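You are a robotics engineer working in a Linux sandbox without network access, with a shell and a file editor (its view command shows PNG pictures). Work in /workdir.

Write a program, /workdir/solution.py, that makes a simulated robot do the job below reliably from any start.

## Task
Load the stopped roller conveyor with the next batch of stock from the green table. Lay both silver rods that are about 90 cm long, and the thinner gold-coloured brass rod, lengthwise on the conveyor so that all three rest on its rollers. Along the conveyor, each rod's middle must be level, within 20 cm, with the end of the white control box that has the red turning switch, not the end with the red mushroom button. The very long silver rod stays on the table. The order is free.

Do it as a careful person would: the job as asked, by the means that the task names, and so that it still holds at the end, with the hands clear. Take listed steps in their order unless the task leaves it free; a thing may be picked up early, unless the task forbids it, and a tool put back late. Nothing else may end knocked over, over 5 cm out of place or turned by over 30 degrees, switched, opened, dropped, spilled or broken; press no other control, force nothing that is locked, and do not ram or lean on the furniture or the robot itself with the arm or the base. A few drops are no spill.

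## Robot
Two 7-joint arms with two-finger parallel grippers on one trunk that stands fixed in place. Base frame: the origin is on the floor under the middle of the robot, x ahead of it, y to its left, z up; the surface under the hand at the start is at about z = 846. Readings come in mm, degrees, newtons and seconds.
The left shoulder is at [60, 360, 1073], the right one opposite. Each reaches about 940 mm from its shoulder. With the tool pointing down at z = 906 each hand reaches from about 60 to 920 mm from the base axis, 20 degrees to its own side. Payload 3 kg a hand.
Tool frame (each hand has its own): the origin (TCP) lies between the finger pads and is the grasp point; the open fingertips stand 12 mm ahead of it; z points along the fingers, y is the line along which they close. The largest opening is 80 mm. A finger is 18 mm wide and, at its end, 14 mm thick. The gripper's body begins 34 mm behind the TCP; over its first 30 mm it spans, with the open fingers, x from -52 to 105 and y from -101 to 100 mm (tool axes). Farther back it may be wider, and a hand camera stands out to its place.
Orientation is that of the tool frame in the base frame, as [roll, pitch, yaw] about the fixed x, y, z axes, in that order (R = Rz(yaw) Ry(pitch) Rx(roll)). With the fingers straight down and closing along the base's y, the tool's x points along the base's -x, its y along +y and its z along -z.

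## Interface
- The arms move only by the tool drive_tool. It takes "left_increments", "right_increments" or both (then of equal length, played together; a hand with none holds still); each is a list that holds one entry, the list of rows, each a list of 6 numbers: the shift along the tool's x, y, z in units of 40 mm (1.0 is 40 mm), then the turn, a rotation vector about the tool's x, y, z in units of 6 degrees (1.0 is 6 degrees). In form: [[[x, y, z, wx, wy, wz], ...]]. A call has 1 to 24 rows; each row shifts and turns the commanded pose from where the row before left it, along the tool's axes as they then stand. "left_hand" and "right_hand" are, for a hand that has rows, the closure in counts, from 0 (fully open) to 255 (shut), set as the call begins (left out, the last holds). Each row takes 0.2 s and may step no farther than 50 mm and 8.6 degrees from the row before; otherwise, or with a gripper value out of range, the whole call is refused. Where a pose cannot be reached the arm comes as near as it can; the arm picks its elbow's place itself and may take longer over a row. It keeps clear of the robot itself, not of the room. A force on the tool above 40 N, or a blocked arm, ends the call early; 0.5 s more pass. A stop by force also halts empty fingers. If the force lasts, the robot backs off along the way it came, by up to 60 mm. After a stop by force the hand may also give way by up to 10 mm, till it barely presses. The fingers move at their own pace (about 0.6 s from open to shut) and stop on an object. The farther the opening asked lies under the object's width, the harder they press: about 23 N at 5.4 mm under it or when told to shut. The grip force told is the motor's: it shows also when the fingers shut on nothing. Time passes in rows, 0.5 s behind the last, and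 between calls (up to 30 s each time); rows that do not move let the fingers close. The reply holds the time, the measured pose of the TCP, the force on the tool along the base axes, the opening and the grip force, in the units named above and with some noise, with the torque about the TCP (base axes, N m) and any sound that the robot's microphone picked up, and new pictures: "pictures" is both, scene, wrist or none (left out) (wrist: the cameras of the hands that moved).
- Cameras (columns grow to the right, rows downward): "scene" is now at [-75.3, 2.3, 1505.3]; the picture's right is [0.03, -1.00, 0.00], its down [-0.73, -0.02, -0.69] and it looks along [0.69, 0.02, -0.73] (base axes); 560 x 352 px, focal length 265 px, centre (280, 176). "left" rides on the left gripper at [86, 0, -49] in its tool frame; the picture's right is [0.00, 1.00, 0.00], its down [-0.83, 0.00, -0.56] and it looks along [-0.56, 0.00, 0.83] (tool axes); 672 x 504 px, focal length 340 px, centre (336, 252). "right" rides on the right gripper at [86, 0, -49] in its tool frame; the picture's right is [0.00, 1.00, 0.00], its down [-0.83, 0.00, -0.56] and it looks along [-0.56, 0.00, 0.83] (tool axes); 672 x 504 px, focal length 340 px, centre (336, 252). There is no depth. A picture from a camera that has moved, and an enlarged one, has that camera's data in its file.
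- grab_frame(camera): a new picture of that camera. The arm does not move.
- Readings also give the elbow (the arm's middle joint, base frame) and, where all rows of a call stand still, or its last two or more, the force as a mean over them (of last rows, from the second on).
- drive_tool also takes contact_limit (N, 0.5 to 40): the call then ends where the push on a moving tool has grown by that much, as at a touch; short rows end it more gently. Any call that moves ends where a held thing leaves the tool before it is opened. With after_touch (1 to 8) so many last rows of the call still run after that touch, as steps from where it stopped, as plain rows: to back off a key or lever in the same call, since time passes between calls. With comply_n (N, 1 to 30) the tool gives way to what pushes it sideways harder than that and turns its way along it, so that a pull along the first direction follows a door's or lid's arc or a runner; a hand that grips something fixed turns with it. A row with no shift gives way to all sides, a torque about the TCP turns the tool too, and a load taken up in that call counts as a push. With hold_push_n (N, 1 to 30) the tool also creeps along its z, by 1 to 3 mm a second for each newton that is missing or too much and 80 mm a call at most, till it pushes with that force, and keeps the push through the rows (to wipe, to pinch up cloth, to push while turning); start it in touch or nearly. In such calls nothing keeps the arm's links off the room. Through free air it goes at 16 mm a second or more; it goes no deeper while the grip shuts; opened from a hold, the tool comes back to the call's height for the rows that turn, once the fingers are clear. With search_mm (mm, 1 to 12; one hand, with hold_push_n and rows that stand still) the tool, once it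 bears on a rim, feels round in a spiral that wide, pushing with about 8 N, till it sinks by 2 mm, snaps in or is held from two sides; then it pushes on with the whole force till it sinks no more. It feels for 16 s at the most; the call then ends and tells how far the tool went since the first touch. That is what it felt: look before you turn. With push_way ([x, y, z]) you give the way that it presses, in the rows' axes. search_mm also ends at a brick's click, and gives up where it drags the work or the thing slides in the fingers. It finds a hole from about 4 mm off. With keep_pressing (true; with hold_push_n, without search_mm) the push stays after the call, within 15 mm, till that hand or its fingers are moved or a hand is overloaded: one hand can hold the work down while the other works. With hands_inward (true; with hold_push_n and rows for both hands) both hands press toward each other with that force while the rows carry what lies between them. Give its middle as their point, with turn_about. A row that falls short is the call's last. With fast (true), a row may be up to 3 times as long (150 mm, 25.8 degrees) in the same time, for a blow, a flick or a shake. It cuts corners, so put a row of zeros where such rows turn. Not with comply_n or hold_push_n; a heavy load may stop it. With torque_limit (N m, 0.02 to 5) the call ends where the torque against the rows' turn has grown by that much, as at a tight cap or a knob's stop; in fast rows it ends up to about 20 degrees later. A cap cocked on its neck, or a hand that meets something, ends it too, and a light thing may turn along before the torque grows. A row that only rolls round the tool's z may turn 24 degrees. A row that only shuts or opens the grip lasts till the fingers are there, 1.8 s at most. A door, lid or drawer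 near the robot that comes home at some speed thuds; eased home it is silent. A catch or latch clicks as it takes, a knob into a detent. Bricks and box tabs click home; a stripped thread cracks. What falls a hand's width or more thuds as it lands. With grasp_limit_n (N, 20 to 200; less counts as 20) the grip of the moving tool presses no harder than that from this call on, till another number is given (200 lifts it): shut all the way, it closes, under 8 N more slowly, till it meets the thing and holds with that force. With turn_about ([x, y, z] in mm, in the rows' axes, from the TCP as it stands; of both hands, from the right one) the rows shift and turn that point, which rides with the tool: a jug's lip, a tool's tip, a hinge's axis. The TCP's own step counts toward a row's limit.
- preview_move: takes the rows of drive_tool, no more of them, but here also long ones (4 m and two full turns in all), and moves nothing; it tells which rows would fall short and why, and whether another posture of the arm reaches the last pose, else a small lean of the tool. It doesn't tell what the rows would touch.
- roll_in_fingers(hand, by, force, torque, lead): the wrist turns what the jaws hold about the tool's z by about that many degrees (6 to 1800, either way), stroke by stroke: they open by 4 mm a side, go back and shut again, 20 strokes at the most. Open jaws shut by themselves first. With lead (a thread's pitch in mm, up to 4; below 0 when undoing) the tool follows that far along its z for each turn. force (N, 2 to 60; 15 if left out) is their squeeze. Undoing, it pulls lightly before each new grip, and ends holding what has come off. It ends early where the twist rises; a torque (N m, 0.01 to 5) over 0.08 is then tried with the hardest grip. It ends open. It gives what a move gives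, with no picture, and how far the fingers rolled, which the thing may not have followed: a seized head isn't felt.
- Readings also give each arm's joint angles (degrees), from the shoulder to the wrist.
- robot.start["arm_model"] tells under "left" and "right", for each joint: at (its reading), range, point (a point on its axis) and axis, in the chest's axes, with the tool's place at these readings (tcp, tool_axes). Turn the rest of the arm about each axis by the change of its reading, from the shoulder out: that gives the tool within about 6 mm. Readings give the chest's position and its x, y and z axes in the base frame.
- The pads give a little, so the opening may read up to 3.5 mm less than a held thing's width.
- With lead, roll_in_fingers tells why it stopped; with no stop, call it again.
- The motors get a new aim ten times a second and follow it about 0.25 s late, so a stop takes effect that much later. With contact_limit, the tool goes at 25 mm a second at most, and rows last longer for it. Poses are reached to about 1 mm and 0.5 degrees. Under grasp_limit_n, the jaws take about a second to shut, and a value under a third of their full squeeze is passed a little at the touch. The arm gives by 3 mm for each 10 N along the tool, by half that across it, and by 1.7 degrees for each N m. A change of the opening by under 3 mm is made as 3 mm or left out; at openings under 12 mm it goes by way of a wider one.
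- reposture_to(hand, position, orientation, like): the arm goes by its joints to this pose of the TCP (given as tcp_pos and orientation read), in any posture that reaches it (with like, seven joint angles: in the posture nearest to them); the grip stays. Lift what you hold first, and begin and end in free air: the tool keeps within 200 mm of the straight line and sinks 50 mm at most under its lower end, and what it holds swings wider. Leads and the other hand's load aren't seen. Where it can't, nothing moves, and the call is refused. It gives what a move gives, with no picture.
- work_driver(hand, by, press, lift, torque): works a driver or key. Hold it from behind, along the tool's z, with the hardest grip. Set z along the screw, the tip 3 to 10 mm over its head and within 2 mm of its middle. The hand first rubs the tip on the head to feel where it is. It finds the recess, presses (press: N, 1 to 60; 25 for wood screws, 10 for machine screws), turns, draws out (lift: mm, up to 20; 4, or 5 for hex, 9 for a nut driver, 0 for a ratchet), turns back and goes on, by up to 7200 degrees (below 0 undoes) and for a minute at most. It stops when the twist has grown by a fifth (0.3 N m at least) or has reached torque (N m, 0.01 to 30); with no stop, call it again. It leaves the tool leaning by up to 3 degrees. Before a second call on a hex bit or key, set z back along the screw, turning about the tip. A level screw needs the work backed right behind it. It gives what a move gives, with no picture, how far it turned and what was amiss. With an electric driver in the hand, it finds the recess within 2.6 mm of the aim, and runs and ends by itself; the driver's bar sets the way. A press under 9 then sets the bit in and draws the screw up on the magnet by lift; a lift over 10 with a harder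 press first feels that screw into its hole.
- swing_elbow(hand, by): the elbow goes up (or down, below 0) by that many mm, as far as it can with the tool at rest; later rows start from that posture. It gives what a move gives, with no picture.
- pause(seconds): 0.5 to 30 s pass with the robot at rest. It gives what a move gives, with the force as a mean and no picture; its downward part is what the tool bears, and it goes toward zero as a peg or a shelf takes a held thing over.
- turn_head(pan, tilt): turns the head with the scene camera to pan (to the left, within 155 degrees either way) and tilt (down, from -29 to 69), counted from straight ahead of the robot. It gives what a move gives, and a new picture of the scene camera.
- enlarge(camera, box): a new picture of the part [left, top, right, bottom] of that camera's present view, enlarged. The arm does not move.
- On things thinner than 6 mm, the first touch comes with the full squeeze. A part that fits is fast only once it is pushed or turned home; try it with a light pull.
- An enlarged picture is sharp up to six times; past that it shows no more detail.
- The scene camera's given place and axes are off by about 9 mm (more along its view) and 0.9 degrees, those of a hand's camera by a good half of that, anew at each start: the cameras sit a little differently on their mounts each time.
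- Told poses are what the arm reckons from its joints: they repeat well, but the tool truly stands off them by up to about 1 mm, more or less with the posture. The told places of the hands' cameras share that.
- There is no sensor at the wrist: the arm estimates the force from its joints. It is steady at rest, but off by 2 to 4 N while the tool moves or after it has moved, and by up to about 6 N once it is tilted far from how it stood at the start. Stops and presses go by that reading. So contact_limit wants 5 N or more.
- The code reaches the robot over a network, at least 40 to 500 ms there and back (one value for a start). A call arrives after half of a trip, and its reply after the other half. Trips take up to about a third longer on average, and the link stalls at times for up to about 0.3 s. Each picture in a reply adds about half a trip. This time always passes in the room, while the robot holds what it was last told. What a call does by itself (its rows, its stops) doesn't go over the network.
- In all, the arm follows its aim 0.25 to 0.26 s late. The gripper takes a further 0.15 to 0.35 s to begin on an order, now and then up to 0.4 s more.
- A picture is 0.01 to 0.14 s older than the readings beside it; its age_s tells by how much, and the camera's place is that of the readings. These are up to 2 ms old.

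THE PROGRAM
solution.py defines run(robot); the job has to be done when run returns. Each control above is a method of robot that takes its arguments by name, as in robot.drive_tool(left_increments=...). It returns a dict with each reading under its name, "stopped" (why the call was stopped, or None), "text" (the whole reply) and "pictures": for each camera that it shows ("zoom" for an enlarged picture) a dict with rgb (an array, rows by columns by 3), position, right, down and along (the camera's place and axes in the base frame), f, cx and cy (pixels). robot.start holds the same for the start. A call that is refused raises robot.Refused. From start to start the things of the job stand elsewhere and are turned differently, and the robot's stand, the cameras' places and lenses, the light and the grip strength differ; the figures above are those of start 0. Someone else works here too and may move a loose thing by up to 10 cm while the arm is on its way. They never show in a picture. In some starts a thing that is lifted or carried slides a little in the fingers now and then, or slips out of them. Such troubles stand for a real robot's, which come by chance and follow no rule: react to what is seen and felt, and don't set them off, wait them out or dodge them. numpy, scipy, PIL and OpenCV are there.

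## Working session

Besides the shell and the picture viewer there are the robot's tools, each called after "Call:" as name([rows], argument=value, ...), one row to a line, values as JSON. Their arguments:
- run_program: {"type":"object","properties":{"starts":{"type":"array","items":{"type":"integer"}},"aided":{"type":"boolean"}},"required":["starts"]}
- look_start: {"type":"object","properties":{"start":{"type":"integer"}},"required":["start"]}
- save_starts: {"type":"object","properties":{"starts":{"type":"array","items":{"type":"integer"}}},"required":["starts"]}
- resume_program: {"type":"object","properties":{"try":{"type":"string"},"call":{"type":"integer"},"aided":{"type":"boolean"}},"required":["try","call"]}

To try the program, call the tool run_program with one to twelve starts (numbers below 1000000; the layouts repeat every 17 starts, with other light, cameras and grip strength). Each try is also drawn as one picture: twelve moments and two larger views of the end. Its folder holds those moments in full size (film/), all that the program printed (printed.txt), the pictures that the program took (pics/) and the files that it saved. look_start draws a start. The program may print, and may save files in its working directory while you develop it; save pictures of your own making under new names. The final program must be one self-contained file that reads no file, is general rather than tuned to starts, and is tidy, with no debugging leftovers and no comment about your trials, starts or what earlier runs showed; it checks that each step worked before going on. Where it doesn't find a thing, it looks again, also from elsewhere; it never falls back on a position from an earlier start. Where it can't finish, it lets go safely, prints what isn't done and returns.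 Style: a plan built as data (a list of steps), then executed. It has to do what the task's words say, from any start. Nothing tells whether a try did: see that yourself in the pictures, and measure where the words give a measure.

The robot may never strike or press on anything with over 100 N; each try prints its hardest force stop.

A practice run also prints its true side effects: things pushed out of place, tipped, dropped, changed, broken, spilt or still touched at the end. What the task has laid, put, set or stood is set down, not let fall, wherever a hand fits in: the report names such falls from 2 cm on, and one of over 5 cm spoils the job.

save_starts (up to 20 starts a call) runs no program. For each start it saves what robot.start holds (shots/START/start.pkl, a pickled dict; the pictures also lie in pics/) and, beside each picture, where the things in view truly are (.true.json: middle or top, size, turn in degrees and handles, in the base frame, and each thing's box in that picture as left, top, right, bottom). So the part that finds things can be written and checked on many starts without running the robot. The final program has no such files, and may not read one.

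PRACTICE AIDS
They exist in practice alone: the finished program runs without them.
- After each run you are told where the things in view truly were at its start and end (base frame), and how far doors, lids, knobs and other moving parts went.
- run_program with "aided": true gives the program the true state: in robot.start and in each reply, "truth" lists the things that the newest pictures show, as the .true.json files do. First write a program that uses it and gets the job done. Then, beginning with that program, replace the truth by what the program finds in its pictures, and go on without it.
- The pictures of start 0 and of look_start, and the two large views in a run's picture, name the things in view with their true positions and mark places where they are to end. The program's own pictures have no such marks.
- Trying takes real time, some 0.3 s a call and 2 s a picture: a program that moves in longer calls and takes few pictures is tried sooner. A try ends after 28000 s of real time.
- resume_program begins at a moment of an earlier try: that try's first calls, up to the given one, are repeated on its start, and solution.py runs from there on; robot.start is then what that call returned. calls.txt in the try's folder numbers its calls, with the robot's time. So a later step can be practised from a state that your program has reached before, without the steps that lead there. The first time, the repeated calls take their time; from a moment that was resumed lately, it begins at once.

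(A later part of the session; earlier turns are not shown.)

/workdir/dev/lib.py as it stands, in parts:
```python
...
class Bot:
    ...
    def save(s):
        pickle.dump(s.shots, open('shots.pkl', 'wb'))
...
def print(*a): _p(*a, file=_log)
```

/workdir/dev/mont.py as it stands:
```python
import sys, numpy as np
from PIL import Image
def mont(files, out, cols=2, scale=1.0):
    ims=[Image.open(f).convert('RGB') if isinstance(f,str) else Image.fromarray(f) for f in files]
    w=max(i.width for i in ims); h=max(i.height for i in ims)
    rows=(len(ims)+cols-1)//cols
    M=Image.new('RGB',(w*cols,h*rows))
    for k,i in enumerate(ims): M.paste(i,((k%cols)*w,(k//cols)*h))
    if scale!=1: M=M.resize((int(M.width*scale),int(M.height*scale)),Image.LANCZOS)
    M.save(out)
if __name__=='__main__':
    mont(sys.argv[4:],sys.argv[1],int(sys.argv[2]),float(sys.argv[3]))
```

Call:
run_program(starts=[500001,500002,500003,500004,500005,500006,500007,500008,500009])

```text
start 500001: the program ran to its end; ended at 230 s after 94 calls; force stops 0; side effects: none; picture: runs/017_start500001/film.png
truly, at the start (base frame, mm): short silver rod middle [680.0, 90.0, 870.0], turned 0.0 degrees; roller conveyor top [375.0, -200.0, 850.0], turned 0.0 degrees; short silver rod middle [765.0, 90.0, 870.0], turned 0.0 degrees; brass rod middle [585.0, -343.0, 862.0], turned -176.0 degrees; red power switch middle [570.0, 145.0, 911.0], turned to 90.0 degrees (shut 0.0, open 90.0); black direction switch middle [570.0, 215.0, 912.0], turned to 0.0 degrees (shut 0.0, open 60.0); green start button middle [570.0, 280.0, 906.0], slid to -0.0 (shut 0.0, open 5.0); black stop button middle [570.0, 345.0, 906.0], slid to -0.0 (shut 0.0, open 5.0); blue index button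 middle [570.0, 415.0, 906.0], slid to -0.0 (shut 0.0, open 5.0); conveyor roller middle [375.0, -336.0, 825.0], turned to 0.0 degrees (shut 0.0, open 360.0); conveyor roller middle [375.0, -534.0, 825.0], turned to 0.0 degrees (shut 0.0, open 360.0); conveyor roller middle [375.0, 59.0, 825.0], turned to 0.0 degrees (shut 0.0, open 360.0); conveyor roller middle [375.0, 257.0, 825.0], turned to 0.0 degrees (shut 0.0, open 360.0); red emergency stop middle [570.0, 485.0, 927.0], slid to 0.0 (shut 0.0, open 8.0); long silver rod middle [840.0, -200.0, 870.0], turned 0.0 degrees; conveyor roller middle [375.0, -138.0, 825.0], turned to 0.0 degrees (shut 0.0, open 360.0)
truly, at the end (base frame, mm): short silver rod middle [429.0, 91.0, 870.0], turned 0.0 degrees; roller conveyor top [375.0, -200.0, 850.0], turned 0.0 degrees; short silver rod middle [367.0, 89.0, 870.0], turned 0.0 degrees; brass rod middle [316.0, 90.0, 862.0], turned -180.0 degrees; red emergency stop middle [570.0, 485.0, 927.0], slid to 0.0 (shut 0.0, open 8.0); blue index button middle [570.0, 415.0, 906.0], slid to -0.0 (shut 0.0, open 5.0); black stop button middle [570.0, 345.0, 906.0], slid to -0.0 (shut 0.0, open 5.0); green start button middle [570.0, 280.0, 906.0], slid to -0.0 (shut 0.0, open 5.0); conveyor roller middle [375.0, 455.0, 825.0], turned to 0.0 degrees (shut 0.0, open 360.0); conveyor roller middle [375.0, -534.0, 825.0], turned to 0.0 degrees (shut 0.0, open 360.0); rubber stamp middle [550.0, 680.0, 889.0], turned 90.0 degrees; conveyor roller middle [375.0, -336.0, 825.0], turned to -0.0 degrees (shut 0.0, open 360.0); black direction switch middle [570.0, 215.0, 912.0], turned to 0.0 degrees (shut 0.0, open 60.0); conveyor roller middle [375.0, 652.0, 825.0], turned to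 0.0 degrees (shut 0.0, open 360.0); conveyor roller middle [375.0, 257.0, 825.0], turned to 0.0 degrees (shut 0.0, open 360.0)
truly, parts that move: red power switch turns from 0 (shut) to 90 (open) degrees: 90 at the start, 90 to 90 on the way, 90 at the end; black direction switch turns from 0 (shut) to 60 (open) degrees: 0 at the start, 0 to 0 on the way, 0 at the end; green start button slides from 0 (shut) to 5 (open) mm: -0 at the start, -0 to -0 on the way, -0 at the end; black stop button slides from 0 (shut) to 5 (open) mm: -0 at the start, -0 to -0 on the way, -0 at the end; blue index button slides from 0 (shut) to 5 (open) mm: -0 at the start, -0 to -0 on the way, -0 at the end; conveyor roller turns from 0 (shut) to 360 (open) degrees: 0 at the start, 0 to 0 on the way, -0 at the end; conveyor roller turns from 0 (shut) to 360 (open) degrees: 0 at the start, 0 to 0 on the way, 0 at the end; conveyor roller turns from 0 (shut) to 360 (open) degrees: 0 at the start, 0 to 0.2 on the way, 0.2 at the end
All three rods lie on the conveyor, level with the switch end of the control box.

start 500002: the program ran to its end; ended at 219 s after 96 calls; force stops 0; side effects: none; picture: runs/017_start500002/film.png
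truly, at the start (base frame, mm): short silver rod middle [730.0, 90.0, 870.0], turned 0.0 degrees; roller conveyor top [425.0, -200.0, 850.0], turned 0.0 degrees; short silver rod middle [815.0, 90.0, 870.0], turned 0.0 degrees; brass rod middle [661.0, -496.0, 862.0], turned -1.0 degrees; red power switch middle [620.0, 145.0, 911.0], turned to 90.0 degrees (shut 0.0, open 90.0); black direction switch middle [620.0, 215.0, 912.0], turned to 0.0 degrees (shut 0.0, open 60.0); green start button middle [620.0, 280.0, 906.0], slid to -0.0 (shut 0.0, open 5.0); black stop button middle [620.0, 345.0, 906.0], slid to -0.0 (shut 0.0, open 5.0); conveyor roller middle [425.0, -336.0, 825.0], turned to 0.0 degrees (shut 0.0, open 360.0); conveyor roller middle [425.0, -534.0, 825.0], turned to 0.0 degrees (shut 0.0, open 360.0); conveyor roller middle [425.0, 59.0, 825.0], turned to 0.0 degrees (shut 0.0, open 360.0); blue index button middle [620.0, 415.0, 906.0], slid to -0.0 (shut 0.0, open 5.0); conveyor roller middle [425.0, 257.0, 825.0], turned to 0.0 degrees (shut 0.0, open 360.0); red emergency stop middle [620.0, 485.0, 927.0], slid to 0.0 (shut 0.0, open 8.0); conveyor roller middle [425.0, -138.0, 825.0], turned to 0.0 degrees (shut 0.0, open 360.0)
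truly, at the end (base frame, mm): short silver rod middle [478.0, 98.0, 870.0], turned 0.0 degrees; roller conveyor top [425.0, -200.0, 850.0], turned 0.0 degrees; short silver rod middle [417.0, 42.0, 870.0], turned 0.0 degrees; brass rod middle [367.0, 98.0, 862.0], turned 0.0 degrees; red emergency stop middle [620.0, 485.0, 927.0], slid to 0.0 (shut 0.0, open 8.0); blue index button middle [620.0, 415.0, 906.0], slid to -0.0 (shut 0.0, open 5.0); black stop button middle [620.0, 345.0, 906.0], slid to -0.0 (shut 0.0, open 5.0); conveyor roller middle [425.0, 455.0, 825.0], turned to -0.0 degrees (shut 0.0, open 360.0); conveyor roller middle [425.0, -534.0, 825.0], turned to 0.0 degrees (shut 0.0, open 360.0); green start button middle [620.0, 280.0, 906.0], slid to -0.0 (shut 0.0, open 5.0); conveyor roller middle [425.0, -336.0, 825.0], turned to 0.0 degrees (shut 0.0, open 360.0); rubber stamp middle [600.0, 680.0, 889.0], turned 90.0 degrees; conveyor roller middle [425.0, 652.0, 825.0], turned to 0.0 degrees (shut 0.0, open 360.0); black direction switch middle [620.0, 215.0, 912.0], turned to 0.0 degrees (shut 0.0, open 60.0); conveyor roller middle [425.0, 257.0, 825.0], turned to 0.1 degrees (shut 0.0, open 360.0)
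truly, parts that move: red power switch turns from 0 (shut) to 90 (open) degrees: 90 at the start, 90 to 90 on the way, 90 at the end; black direction switch turns from 0 (shut) to 60 (open) degrees: 0 at the start, 0 to 0 on the way, 0 at the end; green start button slides from 0 (shut) to 5 (open) mm: -0 at the start, -0 to -0 on the way, -0 at the end; black stop button slides from 0 (shut) to 5 (open) mm: -0 at the start, -0 to -0 on the way, -0 at the end; conveyor roller turns from 0 (shut) to 360 (open) degrees: 0 at the start, 0 to 0 on the way, 0 at the end; conveyor roller turns from 0 (shut) to 360 (open) degrees: 0 at the start, 0 to 0 on the way, 0 at the end; conveyor roller turns from 0 (shut) to 360 (open) degrees: 0 at the start, 0 to 0.2 on the way, 0.2 at the end; blue index button slides from 0 (shut) to 5 (open) mm: -0 at the start, -0 to -0 on the way, -0 at the end
All three rods lie on the conveyor, level with the switch end of the control box.

start 500003: the program ran to its end; ended at 364 s after 165 calls; force stops 0; side effects: none; picture: runs/017_start500003/film.png
truly, at the start (base frame, mm): short silver rod middle [730.0, 140.0, 870.0], turned 0.0 degrees; roller conveyor top [425.0, -150.0, 850.0], turned 0.0 degrees; short silver rod middle [815.0, 140.0, 870.0], turned 0.0 degrees; brass rod middle [616.0, -271.0, 862.0], turned 170.0 degrees; red power switch middle [620.0, 195.0, 911.0], turned to 90.0 degrees (shut 0.0, open 90.0); black direction switch middle [620.0, 265.0, 912.0], turned to 0.0 degrees (shut 0.0, open 60.0); green start button middle [620.0, 330.0, 906.0], slid to -0.0 (shut 0.0, open 5.0); conveyor roller middle [425.0, -286.0, 825.0], turned to 0.0 degrees (shut 0.0, open 360.0); black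 stop button middle [620.0, 395.0, 906.0], slid to -0.0 (shut 0.0, open 5.0); conveyor roller middle [425.0, -484.0, 825.0], turned to 0.0 degrees (shut 0.0, open 360.0); blue index button middle [620.0, 465.0, 906.0], slid to -0.0 (shut 0.0, open 5.0); conveyor roller middle [425.0, 109.0, 825.0], turned to 0.0 degrees (shut 0.0, open 360.0); conveyor roller middle [425.0, 307.0, 825.0], turned to 0.0 degrees (shut 0.0, open 360.0); conveyor roller middle [425.0, -88.0, 825.0], turned to 0.0 degrees (shut 0.0, open 360.0); long silver rod middle [890.0, -150.0, 870.0], turned 0.0 degrees; red emergency stop middle [620.0, 535.0, 927.0], slid to 0.0 (shut 0.0, open 8.0)
truly, at the end (base frame, mm): short silver rod middle [478.0, 136.0, 870.0], turned 0.0 degrees; roller conveyor top [425.0, -150.0, 850.0], turned 0.0 degrees; short silver rod middle [417.0, 49.0, 870.0], turned 0.0 degrees; brass rod middle [364.0, 138.0, 862.0], turned 180.0 degrees; red emergency stop middle [620.0, 535.0, 927.0], slid to 0.0 (shut 0.0, open 8.0); blue index button middle [620.0, 465.0, 906.0], slid to -0.0 (shut 0.0, open 5.0); black stop button middle [620.0, 395.0, 906.0], slid to -0.0 (shut 0.0, open 5.0); green start button middle [620.0, 330.0, 906.0], slid to -0.0 (shut 0.0, open 5.0); conveyor roller middle [425.0, -484.0, 825.0], turned to 0.0 degrees (shut 0.0, open 360.0); conveyor roller middle [425.0, 505.0, 825.0], turned to 0.0 degrees (shut 0.0, open 360.0); black direction switch middle [620.0, 265.0, 912.0], turned to 0.0 degrees (shut 0.0, open 60.0); conveyor roller middle [425.0, 307.0, 825.0], turned to 0.0 degrees (shut 0.0, open 360.0); conveyor roller middle [425.0, -286.0, 825.0], turned to 0.0 degrees (shut 0.0, open 360.0); conveyor roller middle [425.0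, -682.0, 825.0], turned to 0.0 degrees (shut 0.0, open 360.0); rubber stamp middle [600.0, 730.0, 889.0], turned 90.0 degrees; conveyor roller middle [425.0, 702.0, 825.0], turned to 0.0 degrees (shut 0.0, open 360.0)
truly, parts that move: red power switch turns from 0 (shut) to 90 (open) degrees: 90 at the start, 90 to 90 on the way, 90 at the end; black direction switch turns from 0 (shut) to 60 (open) degrees: 0 at the start, 0 to 0 on the way, 0 at the end; green start button slides from 0 (shut) to 5 (open) mm: -0 at the start, -0 to -0 on the way, -0 at the end; conveyor roller turns from 0 (shut) to 360 (open) degrees: 0 at the start, 0 to 0 on the way, 0 at the end; black stop button slides from 0 (shut) to 5 (open) mm: -0 at the start, -0 to -0 on the way, -0 at the end; conveyor roller turns from 0 (shut) to 360 (open) degrees: 0 at the start, 0 to 0 on the way, 0 at the end; blue index button slides from 0 (shut) to 5 (open) mm: -0 at the start, -0 to -0 on the way, -0 at the end; conveyor roller turns from 0 (shut) to 360 (open) degrees: 0 at the start, 0 to 0 on the way, 0 at the end
Starting the brass rod afresh: the rod hangs askew.
Starting the brass rod afresh: the rod hangs askew.
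Starting the brass rod afresh: the rod hangs askew.
All three rods lie on the conveyor, level with the switch end of the control box.

start 500004: the program ran to its end; ended at 220 s after 96 calls; force stops 0; side effects: none; picture: runs/017_start500004/film.png
truly, at the start (base frame, mm): short silver rod middle [800.0, 204.0, 870.0], turned 0.0 degrees; roller conveyor top [475.0, -150.0, 850.0], turned 0.0 degrees; short silver rod middle [865.0, 140.0, 870.0], turned 0.0 degrees; brass rod middle [641.0, -298.0, 862.0], turned 177.0 degrees; red power switch middle [670.0, 195.0, 911.0], turned to 90.0 degrees (shut 0.0, open 90.0); black direction switch middle [670.0, 265.0, 912.0], turned to 0.0 degrees (shut 0.0, open 60.0); green start button middle [670.0, 330.0, 906.0], slid to -0.0 (shut 0.0, open 5.0); black stop button middle [670.0, 395.0, 906.0], slid to -0.0 (shut 0.0, open 5.0); conveyor roller middle [475.0, 307.0, 825.0], turned to 0.0 degrees (shut 0.0, open 360.0); conveyor roller middle [475.0, 109.0, 825.0], turned to 0.0 degrees (shut 0.0, open 360.0); blue index button middle [670.0, 465.0, 906.0], slid to -0.0 (shut 0.0, open 5.0); conveyor roller middle [475.0, -286.0, 825.0], turned to 0.0 degrees (shut 0.0, open 360.0); conveyor roller middle [475.0, -88.0, 825.0], turned to 0.0 degrees (shut 0.0, open 360.0); red emergency stop middle [670.0, 535.0, 927.0], slid to 0.0 (shut 0.0, open 8.0); conveyor roller middle [475.0, 505.0, 825.0], turned to 0.0 degrees (shut 0.0, open 360.0); conveyor roller middle [475.0, -484.0, 825.0], turned to 0.0 degrees (shut 0.0, open 360.0)
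truly, at the end (base frame, mm): short silver rod middle [527.0, 142.0, 870.0], turned 0.0 degrees; roller conveyor top [475.0, -150.0, 850.0], turned 0.0 degrees; short silver rod middle [466.0, 142.0, 870.0], turned 0.0 degrees; brass rod middle [415.0, 141.0, 862.0], turned -180.0 degrees; red emergency stop middle [670.0, 535.0, 927.0], slid to 0.0 (shut 0.0, open 8.0); blue index button middle [670.0, 465.0, 906.0], slid to -0.0 (shut 0.0, open 5.0); conveyor roller middle [475.0, -484.0, 825.0], turned to 0.0 degrees (shut 0.0, open 360.0); conveyor roller middle [475.0, 505.0, 825.0], turned to -0.0 degrees (shut 0.0, open 360.0); black stop button middle [670.0, 395.0, 906.0], slid to -0.0 (shut 0.0, open 5.0); green start button middle [670.0, 330.0, 906.0], slid to -0.0 (shut 0.0, open 5.0); conveyor roller middle [475.0, 307.0, 825.0], turned to 0.0 degrees (shut 0.0, open 360.0); black direction switch middle [670.0, 265.0, 912.0], turned to 0.0 degrees (shut 0.0, open 60.0); conveyor roller middle [475.0, -286.0, 825.0], turned to -0.0 degrees (shut 0.0, open 360.0); conveyor roller middle [475.0, -682.0, 825.0], turned to 0.0 degrees (shut 0.0, open 360.0); conveyor roller middle [475.0, 702.0, 825.0], turned to 0.0 degrees (shut 0.0, open 360.0)
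truly, parts that move: red power switch turns from 0 (shut) to 90 (open) degrees: 90 at the start, 90 to 90 on the way, 90 at the end; black direction switch turns from 0 (shut) to 60 (open) degrees: 0 at the start, 0 to 0 on the way, 0 at the end; green start button slides from 0 (shut) to 5 (open) mm: -0 at the start, -0 to -0 on the way, -0 at the end; black stop button slides from 0 (shut) to 5 (open) mm: -0 at the start, -0 to -0 on the way, -0 at the end; conveyor roller turns from 0 (shut) to 360 (open) degrees: 0 at the start, 0 to 0 on the way, 0 at the end; conveyor roller turns from 0 (shut) to 360 (open) degrees: 0 at the start, 0 to 0.2 on the way, 0.2 at the end; blue index button slides from 0 (shut) to 5 (open) mm: -0 at the start, -0 to -0 on the way, -0 at the end; conveyor roller turns from 0 (shut) to 360 (open) degrees: 0 at the start, 0 to 0 on the way, -0 at the end
All three rods lie on the conveyor, level with the switch end of the control box.

start 500005: the program ran to its end; ended at 211 s after 94 calls; force stops 0; side effects: none; picture: runs/017_start500005/film.png
truly, at the start (base frame, mm): short silver rod middle [730.0, 140.0, 870.0], turned 0.0 degrees; roller conveyor top [425.0, -150.0, 850.0], turned 0.0 degrees; short silver rod middle [815.0, 140.0, 870.0], turned 0.0 degrees; brass rod middle [632.0, -304.0, 862.0], turned -178.0 degrees; red power switch middle [620.0, 195.0, 911.0], turned to 90.0 degrees (shut 0.0, open 90.0); black direction switch middle [620.0, 265.0, 912.0], turned to 0.0 degrees (shut 0.0, open 60.0); conveyor roller middle [425.0, 109.0, 825.0], turned to 0.0 degrees (shut 0.0, open 360.0); green start button middle [620.0, 330.0, 906.0], slid to -0.0 (shut 0.0, open 5.0); conveyor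 roller middle [425.0, -88.0, 825.0], turned to 0.0 degrees (shut 0.0, open 360.0); conveyor roller middle [425.0, 307.0, 825.0], turned to 0.0 degrees (shut 0.0, open 360.0); black stop button middle [620.0, 395.0, 906.0], slid to -0.0 (shut 0.0, open 5.0); conveyor roller middle [425.0, -286.0, 825.0], turned to 0.0 degrees (shut 0.0, open 360.0); blue index button middle [620.0, 465.0, 906.0], slid to -0.0 (shut 0.0, open 5.0); conveyor roller middle [425.0, -484.0, 825.0], turned to 0.0 degrees (shut 0.0, open 360.0)
truly, at the end (base frame, mm): short silver rod middle [480.0, 144.0, 870.0], turned 0.0 degrees; roller conveyor top [425.0, -150.0, 850.0], turned 0.0 degrees; short silver rod middle [418.0, 117.0, 870.0], turned 0.0 degrees; brass rod middle [365.0, 149.0, 862.0], turned -180.0 degrees; red emergency stop middle [620.0, 535.0, 927.0], slid to 0.0 (shut 0.0, open 8.0); blue index button middle [620.0, 465.0, 906.0], slid to -0.0 (shut 0.0, open 5.0); black stop button middle [620.0, 395.0, 906.0], slid to -0.0 (shut 0.0, open 5.0); green start button middle [620.0, 330.0, 906.0], slid to -0.0 (shut 0.0, open 5.0); conveyor roller middle [425.0, -484.0, 825.0], turned to 0.0 degrees (shut 0.0, open 360.0); conveyor roller middle [425.0, 505.0, 825.0], turned to 0.1 degrees (shut 0.0, open 360.0); black direction switch middle [620.0, 265.0, 912.0], turned to 0.0 degrees (shut 0.0, open 60.0); conveyor roller middle [425.0, 307.0, 825.0], turned to 0.0 degrees (shut 0.0, open 360.0); conveyor roller middle [425.0, -286.0, 825.0], turned to 0.1 degrees (shut 0.0, open 360.0); conveyor roller middle [425.0, -682.0, 825.0], turned to 0.0 degrees (shut 0.0, open 360.0); rubber stamp middle [600.0, 730.0, 889.0], turned 90.0 degrees; conveyor roller middle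 [425.0, 702.0, 825.0], turned to 0.0 degrees (shut 0.0, open 360.0)
truly, parts that move: red power switch turns from 0 (shut) to 90 (open) degrees: 90 at the start, 90 to 90 on the way, 90 at the end; black direction switch turns from 0 (shut) to 60 (open) degrees: 0 at the start, 0 to 0 on the way, 0 at the end; conveyor roller turns from 0 (shut) to 360 (open) degrees: 0 at the start, 0 to 0 on the way, 0 at the end; green start button slides from 0 (shut) to 5 (open) mm: -0 at the start, -0 to -0 on the way, -0 at the end; conveyor roller turns from 0 (shut) to 360 (open) degrees: 0 at the start, 0 to 0 on the way, 0 at the end; conveyor roller turns from 0 (shut) to 360 (open) degrees: 0 at the start, 0 to 0 on the way, 0 at the end; black stop button slides from 0 (shut) to 5 (open) mm: -0 at the start, -0 to -0 on the way, -0 at the end; conveyor roller turns from 0 (shut) to 360 (open) degrees: 0 at the start, 0 to 0.1 on the way, 0.1 at the end
All three rods lie on the conveyor, level with the switch end of the control box.

start 500006: the program ran to its end; ended at 230 s after 95 calls; force stops 0; side effects: none; picture: runs/017_start500006/film.png
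truly, at the start (base frame, mm): short silver rod middle [730.0, 40.0, 870.0], turned 0.0 degrees; roller conveyor top [425.0, -250.0, 850.0], turned 0.0 degrees; short silver rod middle [815.0, 40.0, 870.0], turned 0.0 degrees; brass rod middle [639.0, -564.0, 862.0], turned -178.0 degrees; red power switch middle [620.0, 95.0, 911.0], turned to 90.0 degrees (shut 0.0, open 90.0); black direction switch middle [620.0, 165.0, 912.0], turned to 0.0 degrees (shut 0.0, open 60.0); green start button middle [620.0, 230.0, 906.0], slid to -0.0 (shut 0.0, open 5.0); conveyor roller middle [425.0, 9.0, 825.0], turned to 0.0 degrees (shut 0.0, open 360.0); conveyor roller middle [425.0, -386.0, 825.0], turned to 0.0 degrees (shut 0.0, open 360.0); black stop button middle [620.0, 295.0, 906.0], slid to -0.0 (shut 0.0, open 5.0); conveyor roller middle [425.0, 207.0, 825.0], turned to 0.0 degrees (shut 0.0, open 360.0); conveyor roller middle [425.0, -584.0, 825.0], turned to 0.0 degrees (shut 0.0, open 360.0); conveyor roller middle [425.0, -188.0, 825.0], turned to 0.0 degrees (shut 0.0, open 360.0); blue index button middle [620.0, 365.0, 906.0], slid to -0.0 (shut 0.0, open 5.0); red emergency stop middle [620.0, 435.0, 927.0], slid to 0.0 (shut 0.0, open 8.0)
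truly, at the end (base frame, mm): short silver rod middle [479.0, 43.0, 870.0], turned 0.0 degrees; roller conveyor top [425.0, -250.0, 850.0], turned 0.0 degrees; short silver rod middle [416.0, 45.0, 870.0], turned 0.0 degrees; brass rod middle [365.0, 40.0, 862.0], turned 180.0 degrees; red emergency stop middle [620.0, 435.0, 927.0], slid to 0.0 (shut 0.0, open 8.0); blue index button middle [620.0, 365.0, 906.0], slid to -0.0 (shut 0.0, open 5.0); conveyor roller middle [425.0, 405.0, 825.0], turned to 0.0 degrees (shut 0.0, open 360.0); black stop button middle [620.0, 295.0, 906.0], slid to -0.0 (shut 0.0, open 5.0); conveyor roller middle [425.0, -386.0, 825.0], turned to -0.0 degrees (shut 0.0, open 360.0); conveyor roller middle [425.0, -584.0, 825.0], turned to 0.0 degrees (shut 0.0, open 360.0); conveyor roller middle [425.0, 602.0, 825.0], turned to 0.0 degrees (shut 0.0, open 360.0); green start button middle [620.0, 230.0, 906.0], slid to -0.0 (shut 0.0, open 5.0)
truly, parts that move: red power switch turns from 0 (shut) to 90 (open) degrees: 90 at the start, 90 to 90 on the way, 90 at the end; black direction switch turns from 0 (shut) to 60 (open) degrees: 0 at the start, 0 to 0 on the way, 0 at the end; green start button slides from 0 (shut) to 5 (open) mm: -0 at the start, -0 to -0 on the way, -0 at the end; conveyor roller turns from 0 (shut) to 360 (open) degrees: 0 at the start, 0 to 0 on the way, 0 at the end; conveyor roller turns from 0 (shut) to 360 (open) degrees: 0 at the start, 0 to 0 on the way, -0 at the end; black stop button slides from 0 (shut) to 5 (open) mm: -0 at the start, -0 to -0 on the way, -0 at the end; conveyor roller turns from 0 (shut) to 360 (open) degrees: 0 at the start, 0 to 0 on the way, 0 at the end; conveyor roller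 turns from 0 (shut) to 360 (open) degrees: 0 at the start, 0 to 0 on the way, 0 at the end
All three rods lie on the conveyor, level with the switch end of the control box.

start 500007: the program ran to its end; ended at 239 s after 97 calls; force stops 0; side effects: none; picture: runs/017_start500007/film.png
truly, at the start (base frame, mm): short silver rod middle [730.0, 90.0, 870.0], turned 0.0 degrees; roller conveyor top [425.0, -200.0, 850.0], turned 0.0 degrees; short silver rod middle [815.0, 90.0, 870.0], turned 0.0 degrees; brass rod middle [612.0, -537.0, 862.0], turned 179.0 degrees; conveyor roller middle [425.0, -336.0, 825.0], turned to 0.0 degrees (shut 0.0, open 360.0); red emergency stop middle [620.0, 485.0, 927.0], slid to 0.0 (shut 0.0, open 8.0); conveyor roller middle [425.0, -534.0, 825.0], turned to 0.0 degrees (shut 0.0, open 360.0); conveyor roller middle [425.0, 652.0, 825.0], turned to 0.0 degrees (shut 0.0, open 360.0); conveyor roller middle [425.0, -138.0, 825.0], turned to 0.0 degrees (shut 0.0, open 360.0); conveyor roller middle [425.0, 455.0, 825.0], turned to 0.0 degrees (shut 0.0, open 360.0); rubber stamp middle [600.0, 680.0, 889.0], turned 90.0 degrees; blue index button middle [620.0, 415.0, 906.0], slid to -0.0 (shut 0.0, open 5.0); black stop button middle [620.0, 345.0, 906.0], slid to -0.0 (shut 0.0, open 5.0); green start button middle [620.0, 280.0, 906.0], slid to -0.0 (shut 0.0, open 5.0); conveyor roller middle [425.0, 850.0, 825.0], turned to 0.0 degrees (shut 0.0, open 360.0); conveyor roller middle [425.0, 257.0, 825.0], turned to 0.0 degrees (shut 0.0, open 360.0)
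truly, at the end (base frame, mm): short silver rod middle [478.0, 95.0, 870.0], turned 0.0 degrees; roller conveyor top [425.0, -200.0, 850.0], turned 0.0 degrees; short silver rod middle [417.0, 91.0, 870.0], turned 0.0 degrees; brass rod middle [365.0, 90.0, 862.0], turned -180.0 degrees; red emergency stop middle [620.0, 485.0, 927.0], slid to 0.0 (shut 0.0, open 8.0); blue index button middle [620.0, 415.0, 906.0], slid to -0.0 (shut 0.0, open 5.0); black stop button middle [620.0, 345.0, 906.0], slid to -0.0 (shut 0.0, open 5.0); conveyor roller middle [425.0, 455.0, 825.0], turned to 0.1 degrees (shut 0.0, open 360.0); conveyor roller middle [425.0, -534.0, 825.0], turned to 0.0 degrees (shut 0.0, open 360.0); green start button middle [620.0, 280.0, 906.0], slid to -0.0 (shut 0.0, open 5.0); conveyor roller middle [425.0, -336.0, 825.0], turned to 0.2 degrees (shut 0.0, open 360.0); rubber stamp middle [600.0, 680.0, 889.0], turned 90.0 degrees; conveyor roller middle [425.0, 652.0, 825.0], turned to 0.0 degrees (shut 0.0, open 360.0); black direction switch middle [620.0, 215.0, 912.0], turned to 0.0 degrees (shut 0.0, open 60.0); conveyor roller middle [425.0, 257.0, 825.0], turned to 0.1 degrees (shut 0.0, open 360.0)
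truly, parts that move: conveyor roller turns from 0 (shut) to 360 (open) degrees: 0 at the start, 0 to 0.2 on the way, 0.2 at the end; red emergency stop slides from 0 (shut) to 8 (open) mm: 0 at the start, 0 to 0 on the way, 0 at the end; conveyor roller turns from 0 (shut) to 360 (open) degrees: 0 at the start, 0 to 0 on the way, 0 at the end; conveyor roller turns from 0 (shut) to 360 (open) degrees: 0 at the start, 0 to 0 on the way, 0 at the end; conveyor roller turns from 0 (shut) to 360 (open) degrees: 0 at the start, 0 to 0.1 on the way, 0.1 at the end; conveyor roller turns from 0 (shut) to 360 (open) degrees: 0 at the start, 0 to 0.1 on the way, 0.1 at the end; blue index button slides from 0 (shut) to 5 (open) mm: -0 at the start, -0 to -0 on the way, -0 at the end; black stop button slides from 0 (shut) to 5 (open) mm: -0 at the start, -0 to -0 on the way, -0 at the end
All three rods lie on the conveyor, level with the switch end of the control box.

start 500008: the program ran to its end; ended at 210 s after 94 calls; force stops 0; side effects: none; picture: runs/017_start500008/film.png
truly, at the start (base frame, mm): short silver rod middle [730.0, 90.0, 870.0], turned 0.0 degrees; roller conveyor top [425.0, -200.0, 850.0], turned 0.0 degrees; short silver rod middle [815.0, 90.0, 870.0], turned 0.0 degrees; brass rod middle [619.0, -379.0, 862.0], turned -177.0 degrees; conveyor roller middle [425.0, -336.0, 825.0], turned to 0.0 degrees (shut 0.0, open 360.0); red emergency stop middle [620.0, 485.0, 927.0], slid to 0.0 (shut 0.0, open 8.0); conveyor roller middle [425.0, 652.0, 825.0], turned to 0.0 degrees (shut 0.0, open 360.0); conveyor roller middle [425.0, -534.0, 825.0], turned to 0.0 degrees (shut 0.0, open 360.0); rubber stamp middle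 [600.0, 680.0, 889.0], turned 90.0 degrees; conveyor roller middle [425.0, 455.0, 825.0], turned to 0.0 degrees (shut 0.0, open 360.0); blue index button middle [620.0, 415.0, 906.0], slid to -0.0 (shut 0.0, open 5.0); conveyor roller middle [425.0, -138.0, 825.0], turned to 0.0 degrees (shut 0.0, open 360.0); black stop button middle [620.0, 345.0, 906.0], slid to -0.0 (shut 0.0, open 5.0); long silver rod middle [890.0, -200.0, 870.0], turned 0.0 degrees; conveyor roller middle [425.0, 850.0, 825.0], turned to 0.0 degrees (shut 0.0, open 360.0); green start button middle [620.0, 280.0, 906.0], slid to -0.0 (shut 0.0, open 5.0)
truly, at the end (base frame, mm): short silver rod middle [478.0, 96.0, 870.0], turned 0.0 degrees; roller conveyor top [425.0, -200.0, 850.0], turned 0.0 degrees; short silver rod middle [415.0, 36.0, 870.0], turned 0.0 degrees; brass rod middle [365.0, 93.0, 862.0], turned -180.0 degrees; red emergency stop middle [620.0, 485.0, 927.0], slid to 0.0 (shut 0.0, open 8.0); blue index button middle [620.0, 415.0, 906.0], slid to -0.0 (shut 0.0, open 5.0); black stop button middle [620.0, 345.0, 906.0], slid to -0.0 (shut 0.0, open 5.0); conveyor roller middle [425.0, 455.0, 825.0], turned to 0.0 degrees (shut 0.0, open 360.0); conveyor roller middle [425.0, -534.0, 825.0], turned to 0.0 degrees (shut 0.0, open 360.0); green start button middle [620.0, 280.0, 906.0], slid to -0.0 (shut 0.0, open 5.0); conveyor roller middle [425.0, -336.0, 825.0], turned to 0.0 degrees (shut 0.0, open 360.0); rubber stamp middle [600.0, 680.0, 889.0], turned 90.0 degrees; conveyor roller middle [425.0, 652.0, 825.0], turned to 0.0 degrees (shut 0.0, open 360.0); black direction switch middle [620.0, 215.0, 912.0], turned to 0.0 degrees (shut 0.0, open 60.0); conveyor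 roller middle [425.0, 257.0, 825.0], turned to 0.0 degrees (shut 0.0, open 360.0)
truly, parts that move: conveyor roller turns from 0 (shut) to 360 (open) degrees: 0 at the start, 0 to 0.1 on the way, 0 at the end; red emergency stop slides from 0 (shut) to 8 (open) mm: 0 at the start, 0 to 0 on the way, 0 at the end; conveyor roller turns from 0 (shut) to 360 (open) degrees: 0 at the start, 0 to 0 on the way, 0 at the end; conveyor roller turns from 0 (shut) to 360 (open) degrees: 0 at the start, 0 to 0 on the way, 0 at the end; conveyor roller turns from 0 (shut) to 360 (open) degrees: 0 at the start, 0 to 0 on the way, 0 at the end; blue index button slides from 0 (shut) to 5 (open) mm: -0 at the start, -0 to -0 on the way, -0 at the end; conveyor roller turns from 0 (shut) to 360 (open) degrees: 0 at the start, 0 to 0.1 on the way, 0.1 at the end; black stop button slides from 0 (shut) to 5 (open) mm: -0 at the start, -0 to -0 on the way, -0 at the end
All three rods lie on the conveyor, level with the switch end of the control box.

start 500009: the program ran to its end; ended at 242 s after 94 calls; force stops 0; side effects: none; picture: runs/017_start500009/film.png
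truly, at the start (base frame, mm): short silver rod middle [725.0, 160.0, 870.0], turned 177.0 degrees; roller conveyor top [425.0, -200.0, 850.0], turned 0.0 degrees; short silver rod middle [815.0, 90.0, 870.0], turned 0.0 degrees; brass rod middle [619.0, -367.0, 862.0], turned -179.0 degrees; red power switch middle [620.0, 145.0, 911.0], turned to 90.0 degrees (shut 0.0, open 90.0); black direction switch middle [620.0, 215.0, 912.0], turned to 0.0 degrees (shut 0.0, open 60.0); green start button middle [620.0, 280.0, 906.0], slid to -0.0 (shut 0.0, open 5.0); black stop button middle [620.0, 345.0, 906.0], slid to -0.0 (shut 0.0, open 5.0); conveyor roller middle [425.0, 257.0, 825.0], turned to 0.0 degrees (shut 0.0, open 360.0); conveyor roller middle [425.0, 59.0, 825.0], turned to 0.0 degrees (shut 0.0, open 360.0); conveyor roller middle [425.0, -336.0, 825.0], turned to 0.0 degrees (shut 0.0, open 360.0); blue index button middle [620.0, 415.0, 906.0], slid to -0.0 (shut 0.0, open 5.0); conveyor roller middle [425.0, -138.0, 825.0], turned to 0.0 degrees (shut 0.0, open 360.0); red emergency stop middle [620.0, 485.0, 927.0], slid to 0.0 (shut 0.0, open 8.0); conveyor roller middle [425.0, -534.0, 825.0], turned to 0.0 degrees (shut 0.0, open 360.0); conveyor roller middle [425.0, 455.0, 825.0], turned to 0.0 degrees (shut 0.0, open 360.0)
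truly, at the end (base frame, mm): short silver rod middle [478.0, 95.0, 870.0], turned 180.0 degrees; roller conveyor top [425.0, -200.0, 850.0], turned 0.0 degrees; short silver rod middle [416.0, 36.0, 870.0], turned 0.0 degrees; brass rod middle [365.0, 96.0, 862.0], turned 180.0 degrees; red emergency stop middle [620.0, 485.0, 927.0], slid to 0.0 (shut 0.0, open 8.0); blue index button middle [620.0, 415.0, 906.0], slid to -0.0 (shut 0.0, open 5.0); black stop button middle [620.0, 345.0, 906.0], slid to -0.0 (shut 0.0, open 5.0); conveyor roller middle [425.0, 455.0, 825.0], turned to 0.0 degrees (shut 0.0, open 360.0); conveyor roller middle [425.0, -534.0, 825.0], turned to 0.0 degrees (shut 0.0, open 360.0); green start button middle [620.0, 280.0, 906.0], slid to -0.0 (shut 0.0, open 5.0); conveyor roller middle [425.0, -336.0, 825.0], turned to 0.0 degrees (shut 0.0, open 360.0); rubber stamp middle [600.0, 680.0, 889.0], turned 90.0 degrees; conveyor roller middle [425.0, 652.0, 825.0], turned to 0.0 degrees (shut 0.0, open 360.0); black direction switch middle [620.0, 215.0, 912.0], turned to 0.0 degrees (shut 0.0, open 60.0); conveyor roller middle [425.0, 257.0, 825.0], turned to 0.0 degrees (shut 0.0, open 360.0)
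truly, parts that move: red power switch turns from 0 (shut) to 90 (open) degrees: 90 at the start, 90 to 90 on the way, 90 at the end; black direction switch turns from 0 (shut) to 60 (open) degrees: 0 at the start, 0 to 0 on the way, 0 at the end; green start button slides from 0 (shut) to 5 (open) mm: -0 at the start, -0 to -0 on the way, -0 at the end; black stop button slides from 0 (shut) to 5 (open) mm: -0 at the start, -0 to -0 on the way, -0 at the end; conveyor roller turns from 0 (shut) to 360 (open) degrees: 0 at the start, 0 to 0 on the way, 0 at the end; conveyor roller turns from 0 (shut) to 360 (open) degrees: 0 at the start, 0 to 0.1 on the way, 0.1 at the end; conveyor roller turns from 0 (shut) to 360 (open) degrees: 0 at the start, 0 to 0 on the way, 0 at the end; blue index button slides from 0 (shut) to 5 (open) mm: -0 at the start, -0 to -0 on the way, -0 at the end
All three rods lie on the conveyor, level with the switch end of the control box.
```

View /workdir/runs/017_start500003/film.png

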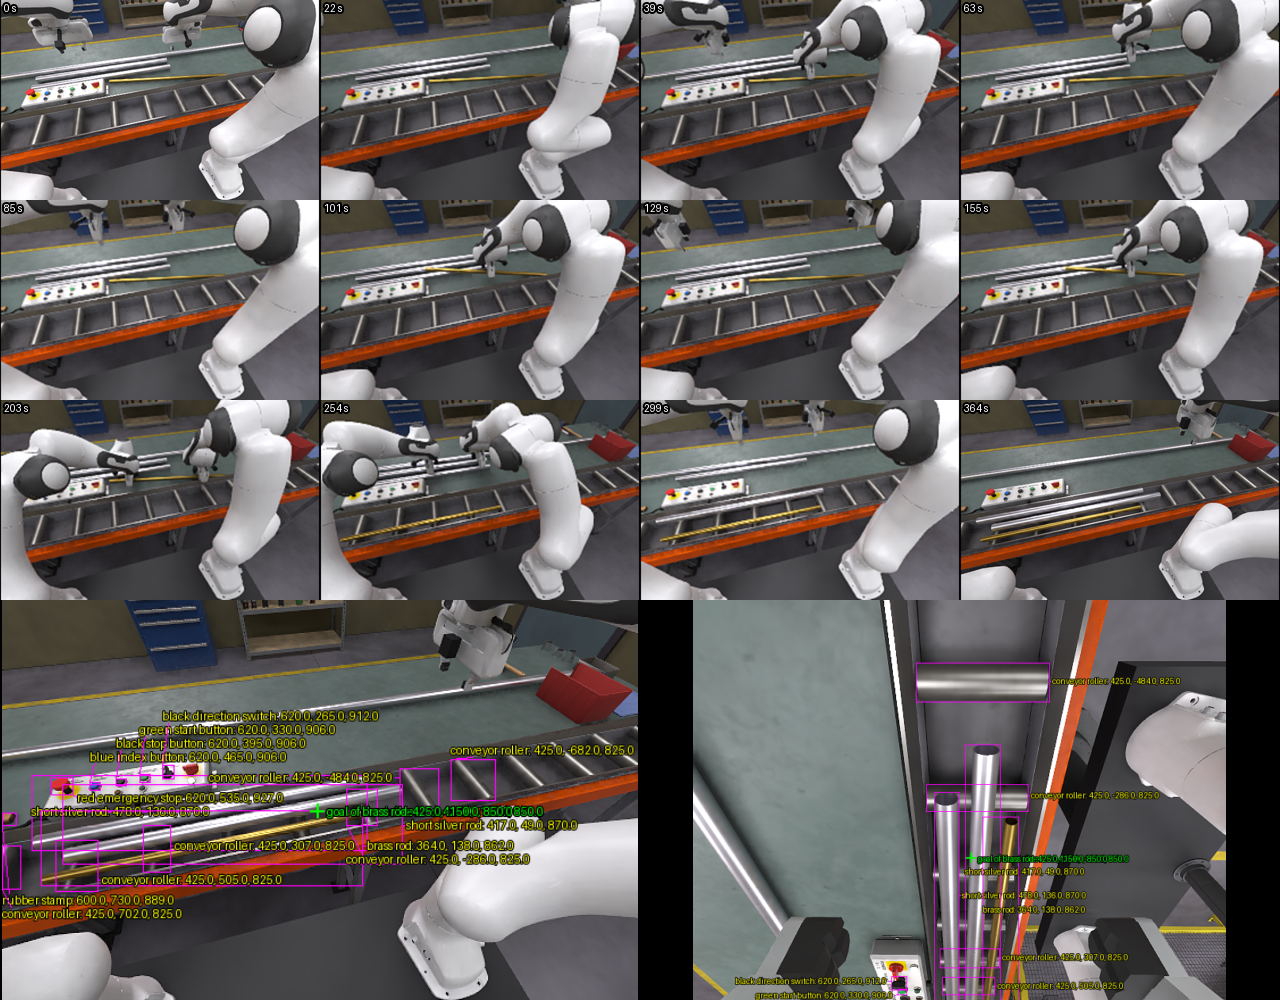

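```bash
cd /workdir && ls runs/017_start500003 runs/017_start500003/pics | head -120 | tr '\n' ' '; sed -n 18,50p runs/017_start500003/calls.txt | cut -c1-220; cat dev/rv.py
```

```text
runs/017_start500003: calls.txt film film.png pics printed.txt solution.py  runs/017_start500003/pics: 000_left.json 000_left.png 000_right.json 000_right.png 000_scene.json 000_scene.png 002_left.json 002_left.png 002_right.json 002_right.png 005_left.json 005_left.png 005_right.json 005_right.png 007_left.json 007_left.png 007_right.json 007_right.png 010_left.json 010_left.png 010_right.json 010_right.png 012_left.json 012_left.png 012_right.json 012_right.png 016_left.json 016_left.png 016_right.json 016_right.png 018_left.json 018_left.png 018_right.json 018_right.png 021_left.json 021_left.png 021_right.json 021_right.png 024_left.json 024_left.png 024_right.json 024_right.png 029_left.json 029_left.png 029_right.json 029_right.png 037_right.json 037_right.png 048_left.json 048_left.png 048_right.json 048_right.png 051_left.json 051_left.png 051_right.json 051_right.png 054_left.json 054_left.png 054_right.json 054_right.png 057_left.json 057_left.png 057_right.json 057_right.png 062_left.json 062_left.png 062_right.json 062_right.png 071_right.json 071_right.png 081_left.json 081_left.png 081_right.json 081_right.png 084_left.json 084_left.png 084_right.json 084_right.png 086_left.json 086_left.png 086_right.json 086_right.png 089_left.json 089_left.png 089_right.json 089_right.png 094_left.json 094_left.png 094_right.json 094_right.png 101_right.json 101_right.png 111_left.json 111_left.png 111_right.json 111_right.png 114_left.json 114_left.png 114_right.json 114_right.png 116_left.json 116_left.png 116_right.json 116_right.png 118_left.json 118_left.png 118_right.json 118_right.png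 123_left.json 123_left.png 123_right.json 18 27.5 s drive_tool
19 28.4 s drive_tool
20 34.1 s drive_tool
21 35.9 s drive_tool
22 37.5 s drive_tool
23 38.3 s drive_tool
24 39.5 s drive_tool
25 43.3 s drive_tool
26 45.1 s drive_tool
27 47.7 s drive_tool
28 49.7 s drive_tool
29 50.5 s drive_tool
30 51.4 s drive_tool
31 56.8 s drive_tool
32 58.4 s drive_tool
33 60.4 s drive_tool
34 63.2 s drive_tool
35 65.4 s drive_tool
36 67.4 s drive_tool
37 68.2 s drive_tool
38 72.3 s drive_tool
39 73.9 s drive_tool
40 76.2 s drive_tool
41 77.0 s drive_tool
42 79.2 s drive_tool
43 80.0 s drive_tool
44 85.1 s drive_tool
45 86.8 s drive_tool
46 88.2 s drive_tool
47 89.0 s drive_tool
48 90.2 s drive_tool
49 94.0 s drive_tool
50 96.0 s drive_tool
"""replay helper: views of a run"""
import pickle,glob,sys,os
sys.path.insert(0,'dev')
from mont import mont
from PIL import Image
exec(''.join(open(f'src/{n}.py').read() for n in ('a_head','b_see','c_plan','d_act')))
np.set_printoptions(precision=2,suppress=True,linewidth=200)
def note(*a): print(*a)
def views(run, pick=lambda i,step: True, final_mount=True):
    M=pickle.load(open(f'{run}/meta.pkl','rb'))
    files={h:sorted(glob.glob(f'{run}/pics/*_{h}.png'))[1:] for h in HANDS}; n={h:0 for h in HANDS}; out=[]
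    mounts={m[0]:Mount(*m[5]) for m in M}
    for i,(h,p,tcp,tool,w,mount,step) in enumerate(M):
        f=files[h][n[h]]; n[h]+=1
        if not pick(i,step): continue
        v=View(dict(p,rgb=np.array(Image.open(f).convert('RGB'))),tcp,tool,w).remounted(mounts[h] if final_mount else Mount())
        v.hand,v.step,v.i,v.file=h,step,i,f; out.append(v)
    return out
```

```bash
cd /workdir && python3 - <<'EOF'
from PIL import Image
ims=[Image.open(f'runs/017_start500003/pics/{n}_right.png').convert('RGB') for n in ('037','071','101')]
import glob
ims.append(Image.open(sorted(glob.glob('runs/017_start500004/pics/03*_right.png'))[-1]).convert('RGB'))
m=Image.new('RGB',(672*2,504*2))
for i,im in enumerate(ims): m.paste(im,((i%2)*672,(i//2)*504))
m.save('dev/held.png')
EOF
cat > solution.py <<'EOF'
def run(robot):
    r = robot.drive_tool(right_increments=[[[0.0]*6]*2], pictures="wrist")
    print(r["right_tcp_pos"], r["right_orientation"], r["right_ft_force"], r["right_ft_torque"], r["right_gripper_width"])
    print([t for t in r["truth"] if "brass" in t["name"]])
EOF
```

```text
(no output)
```

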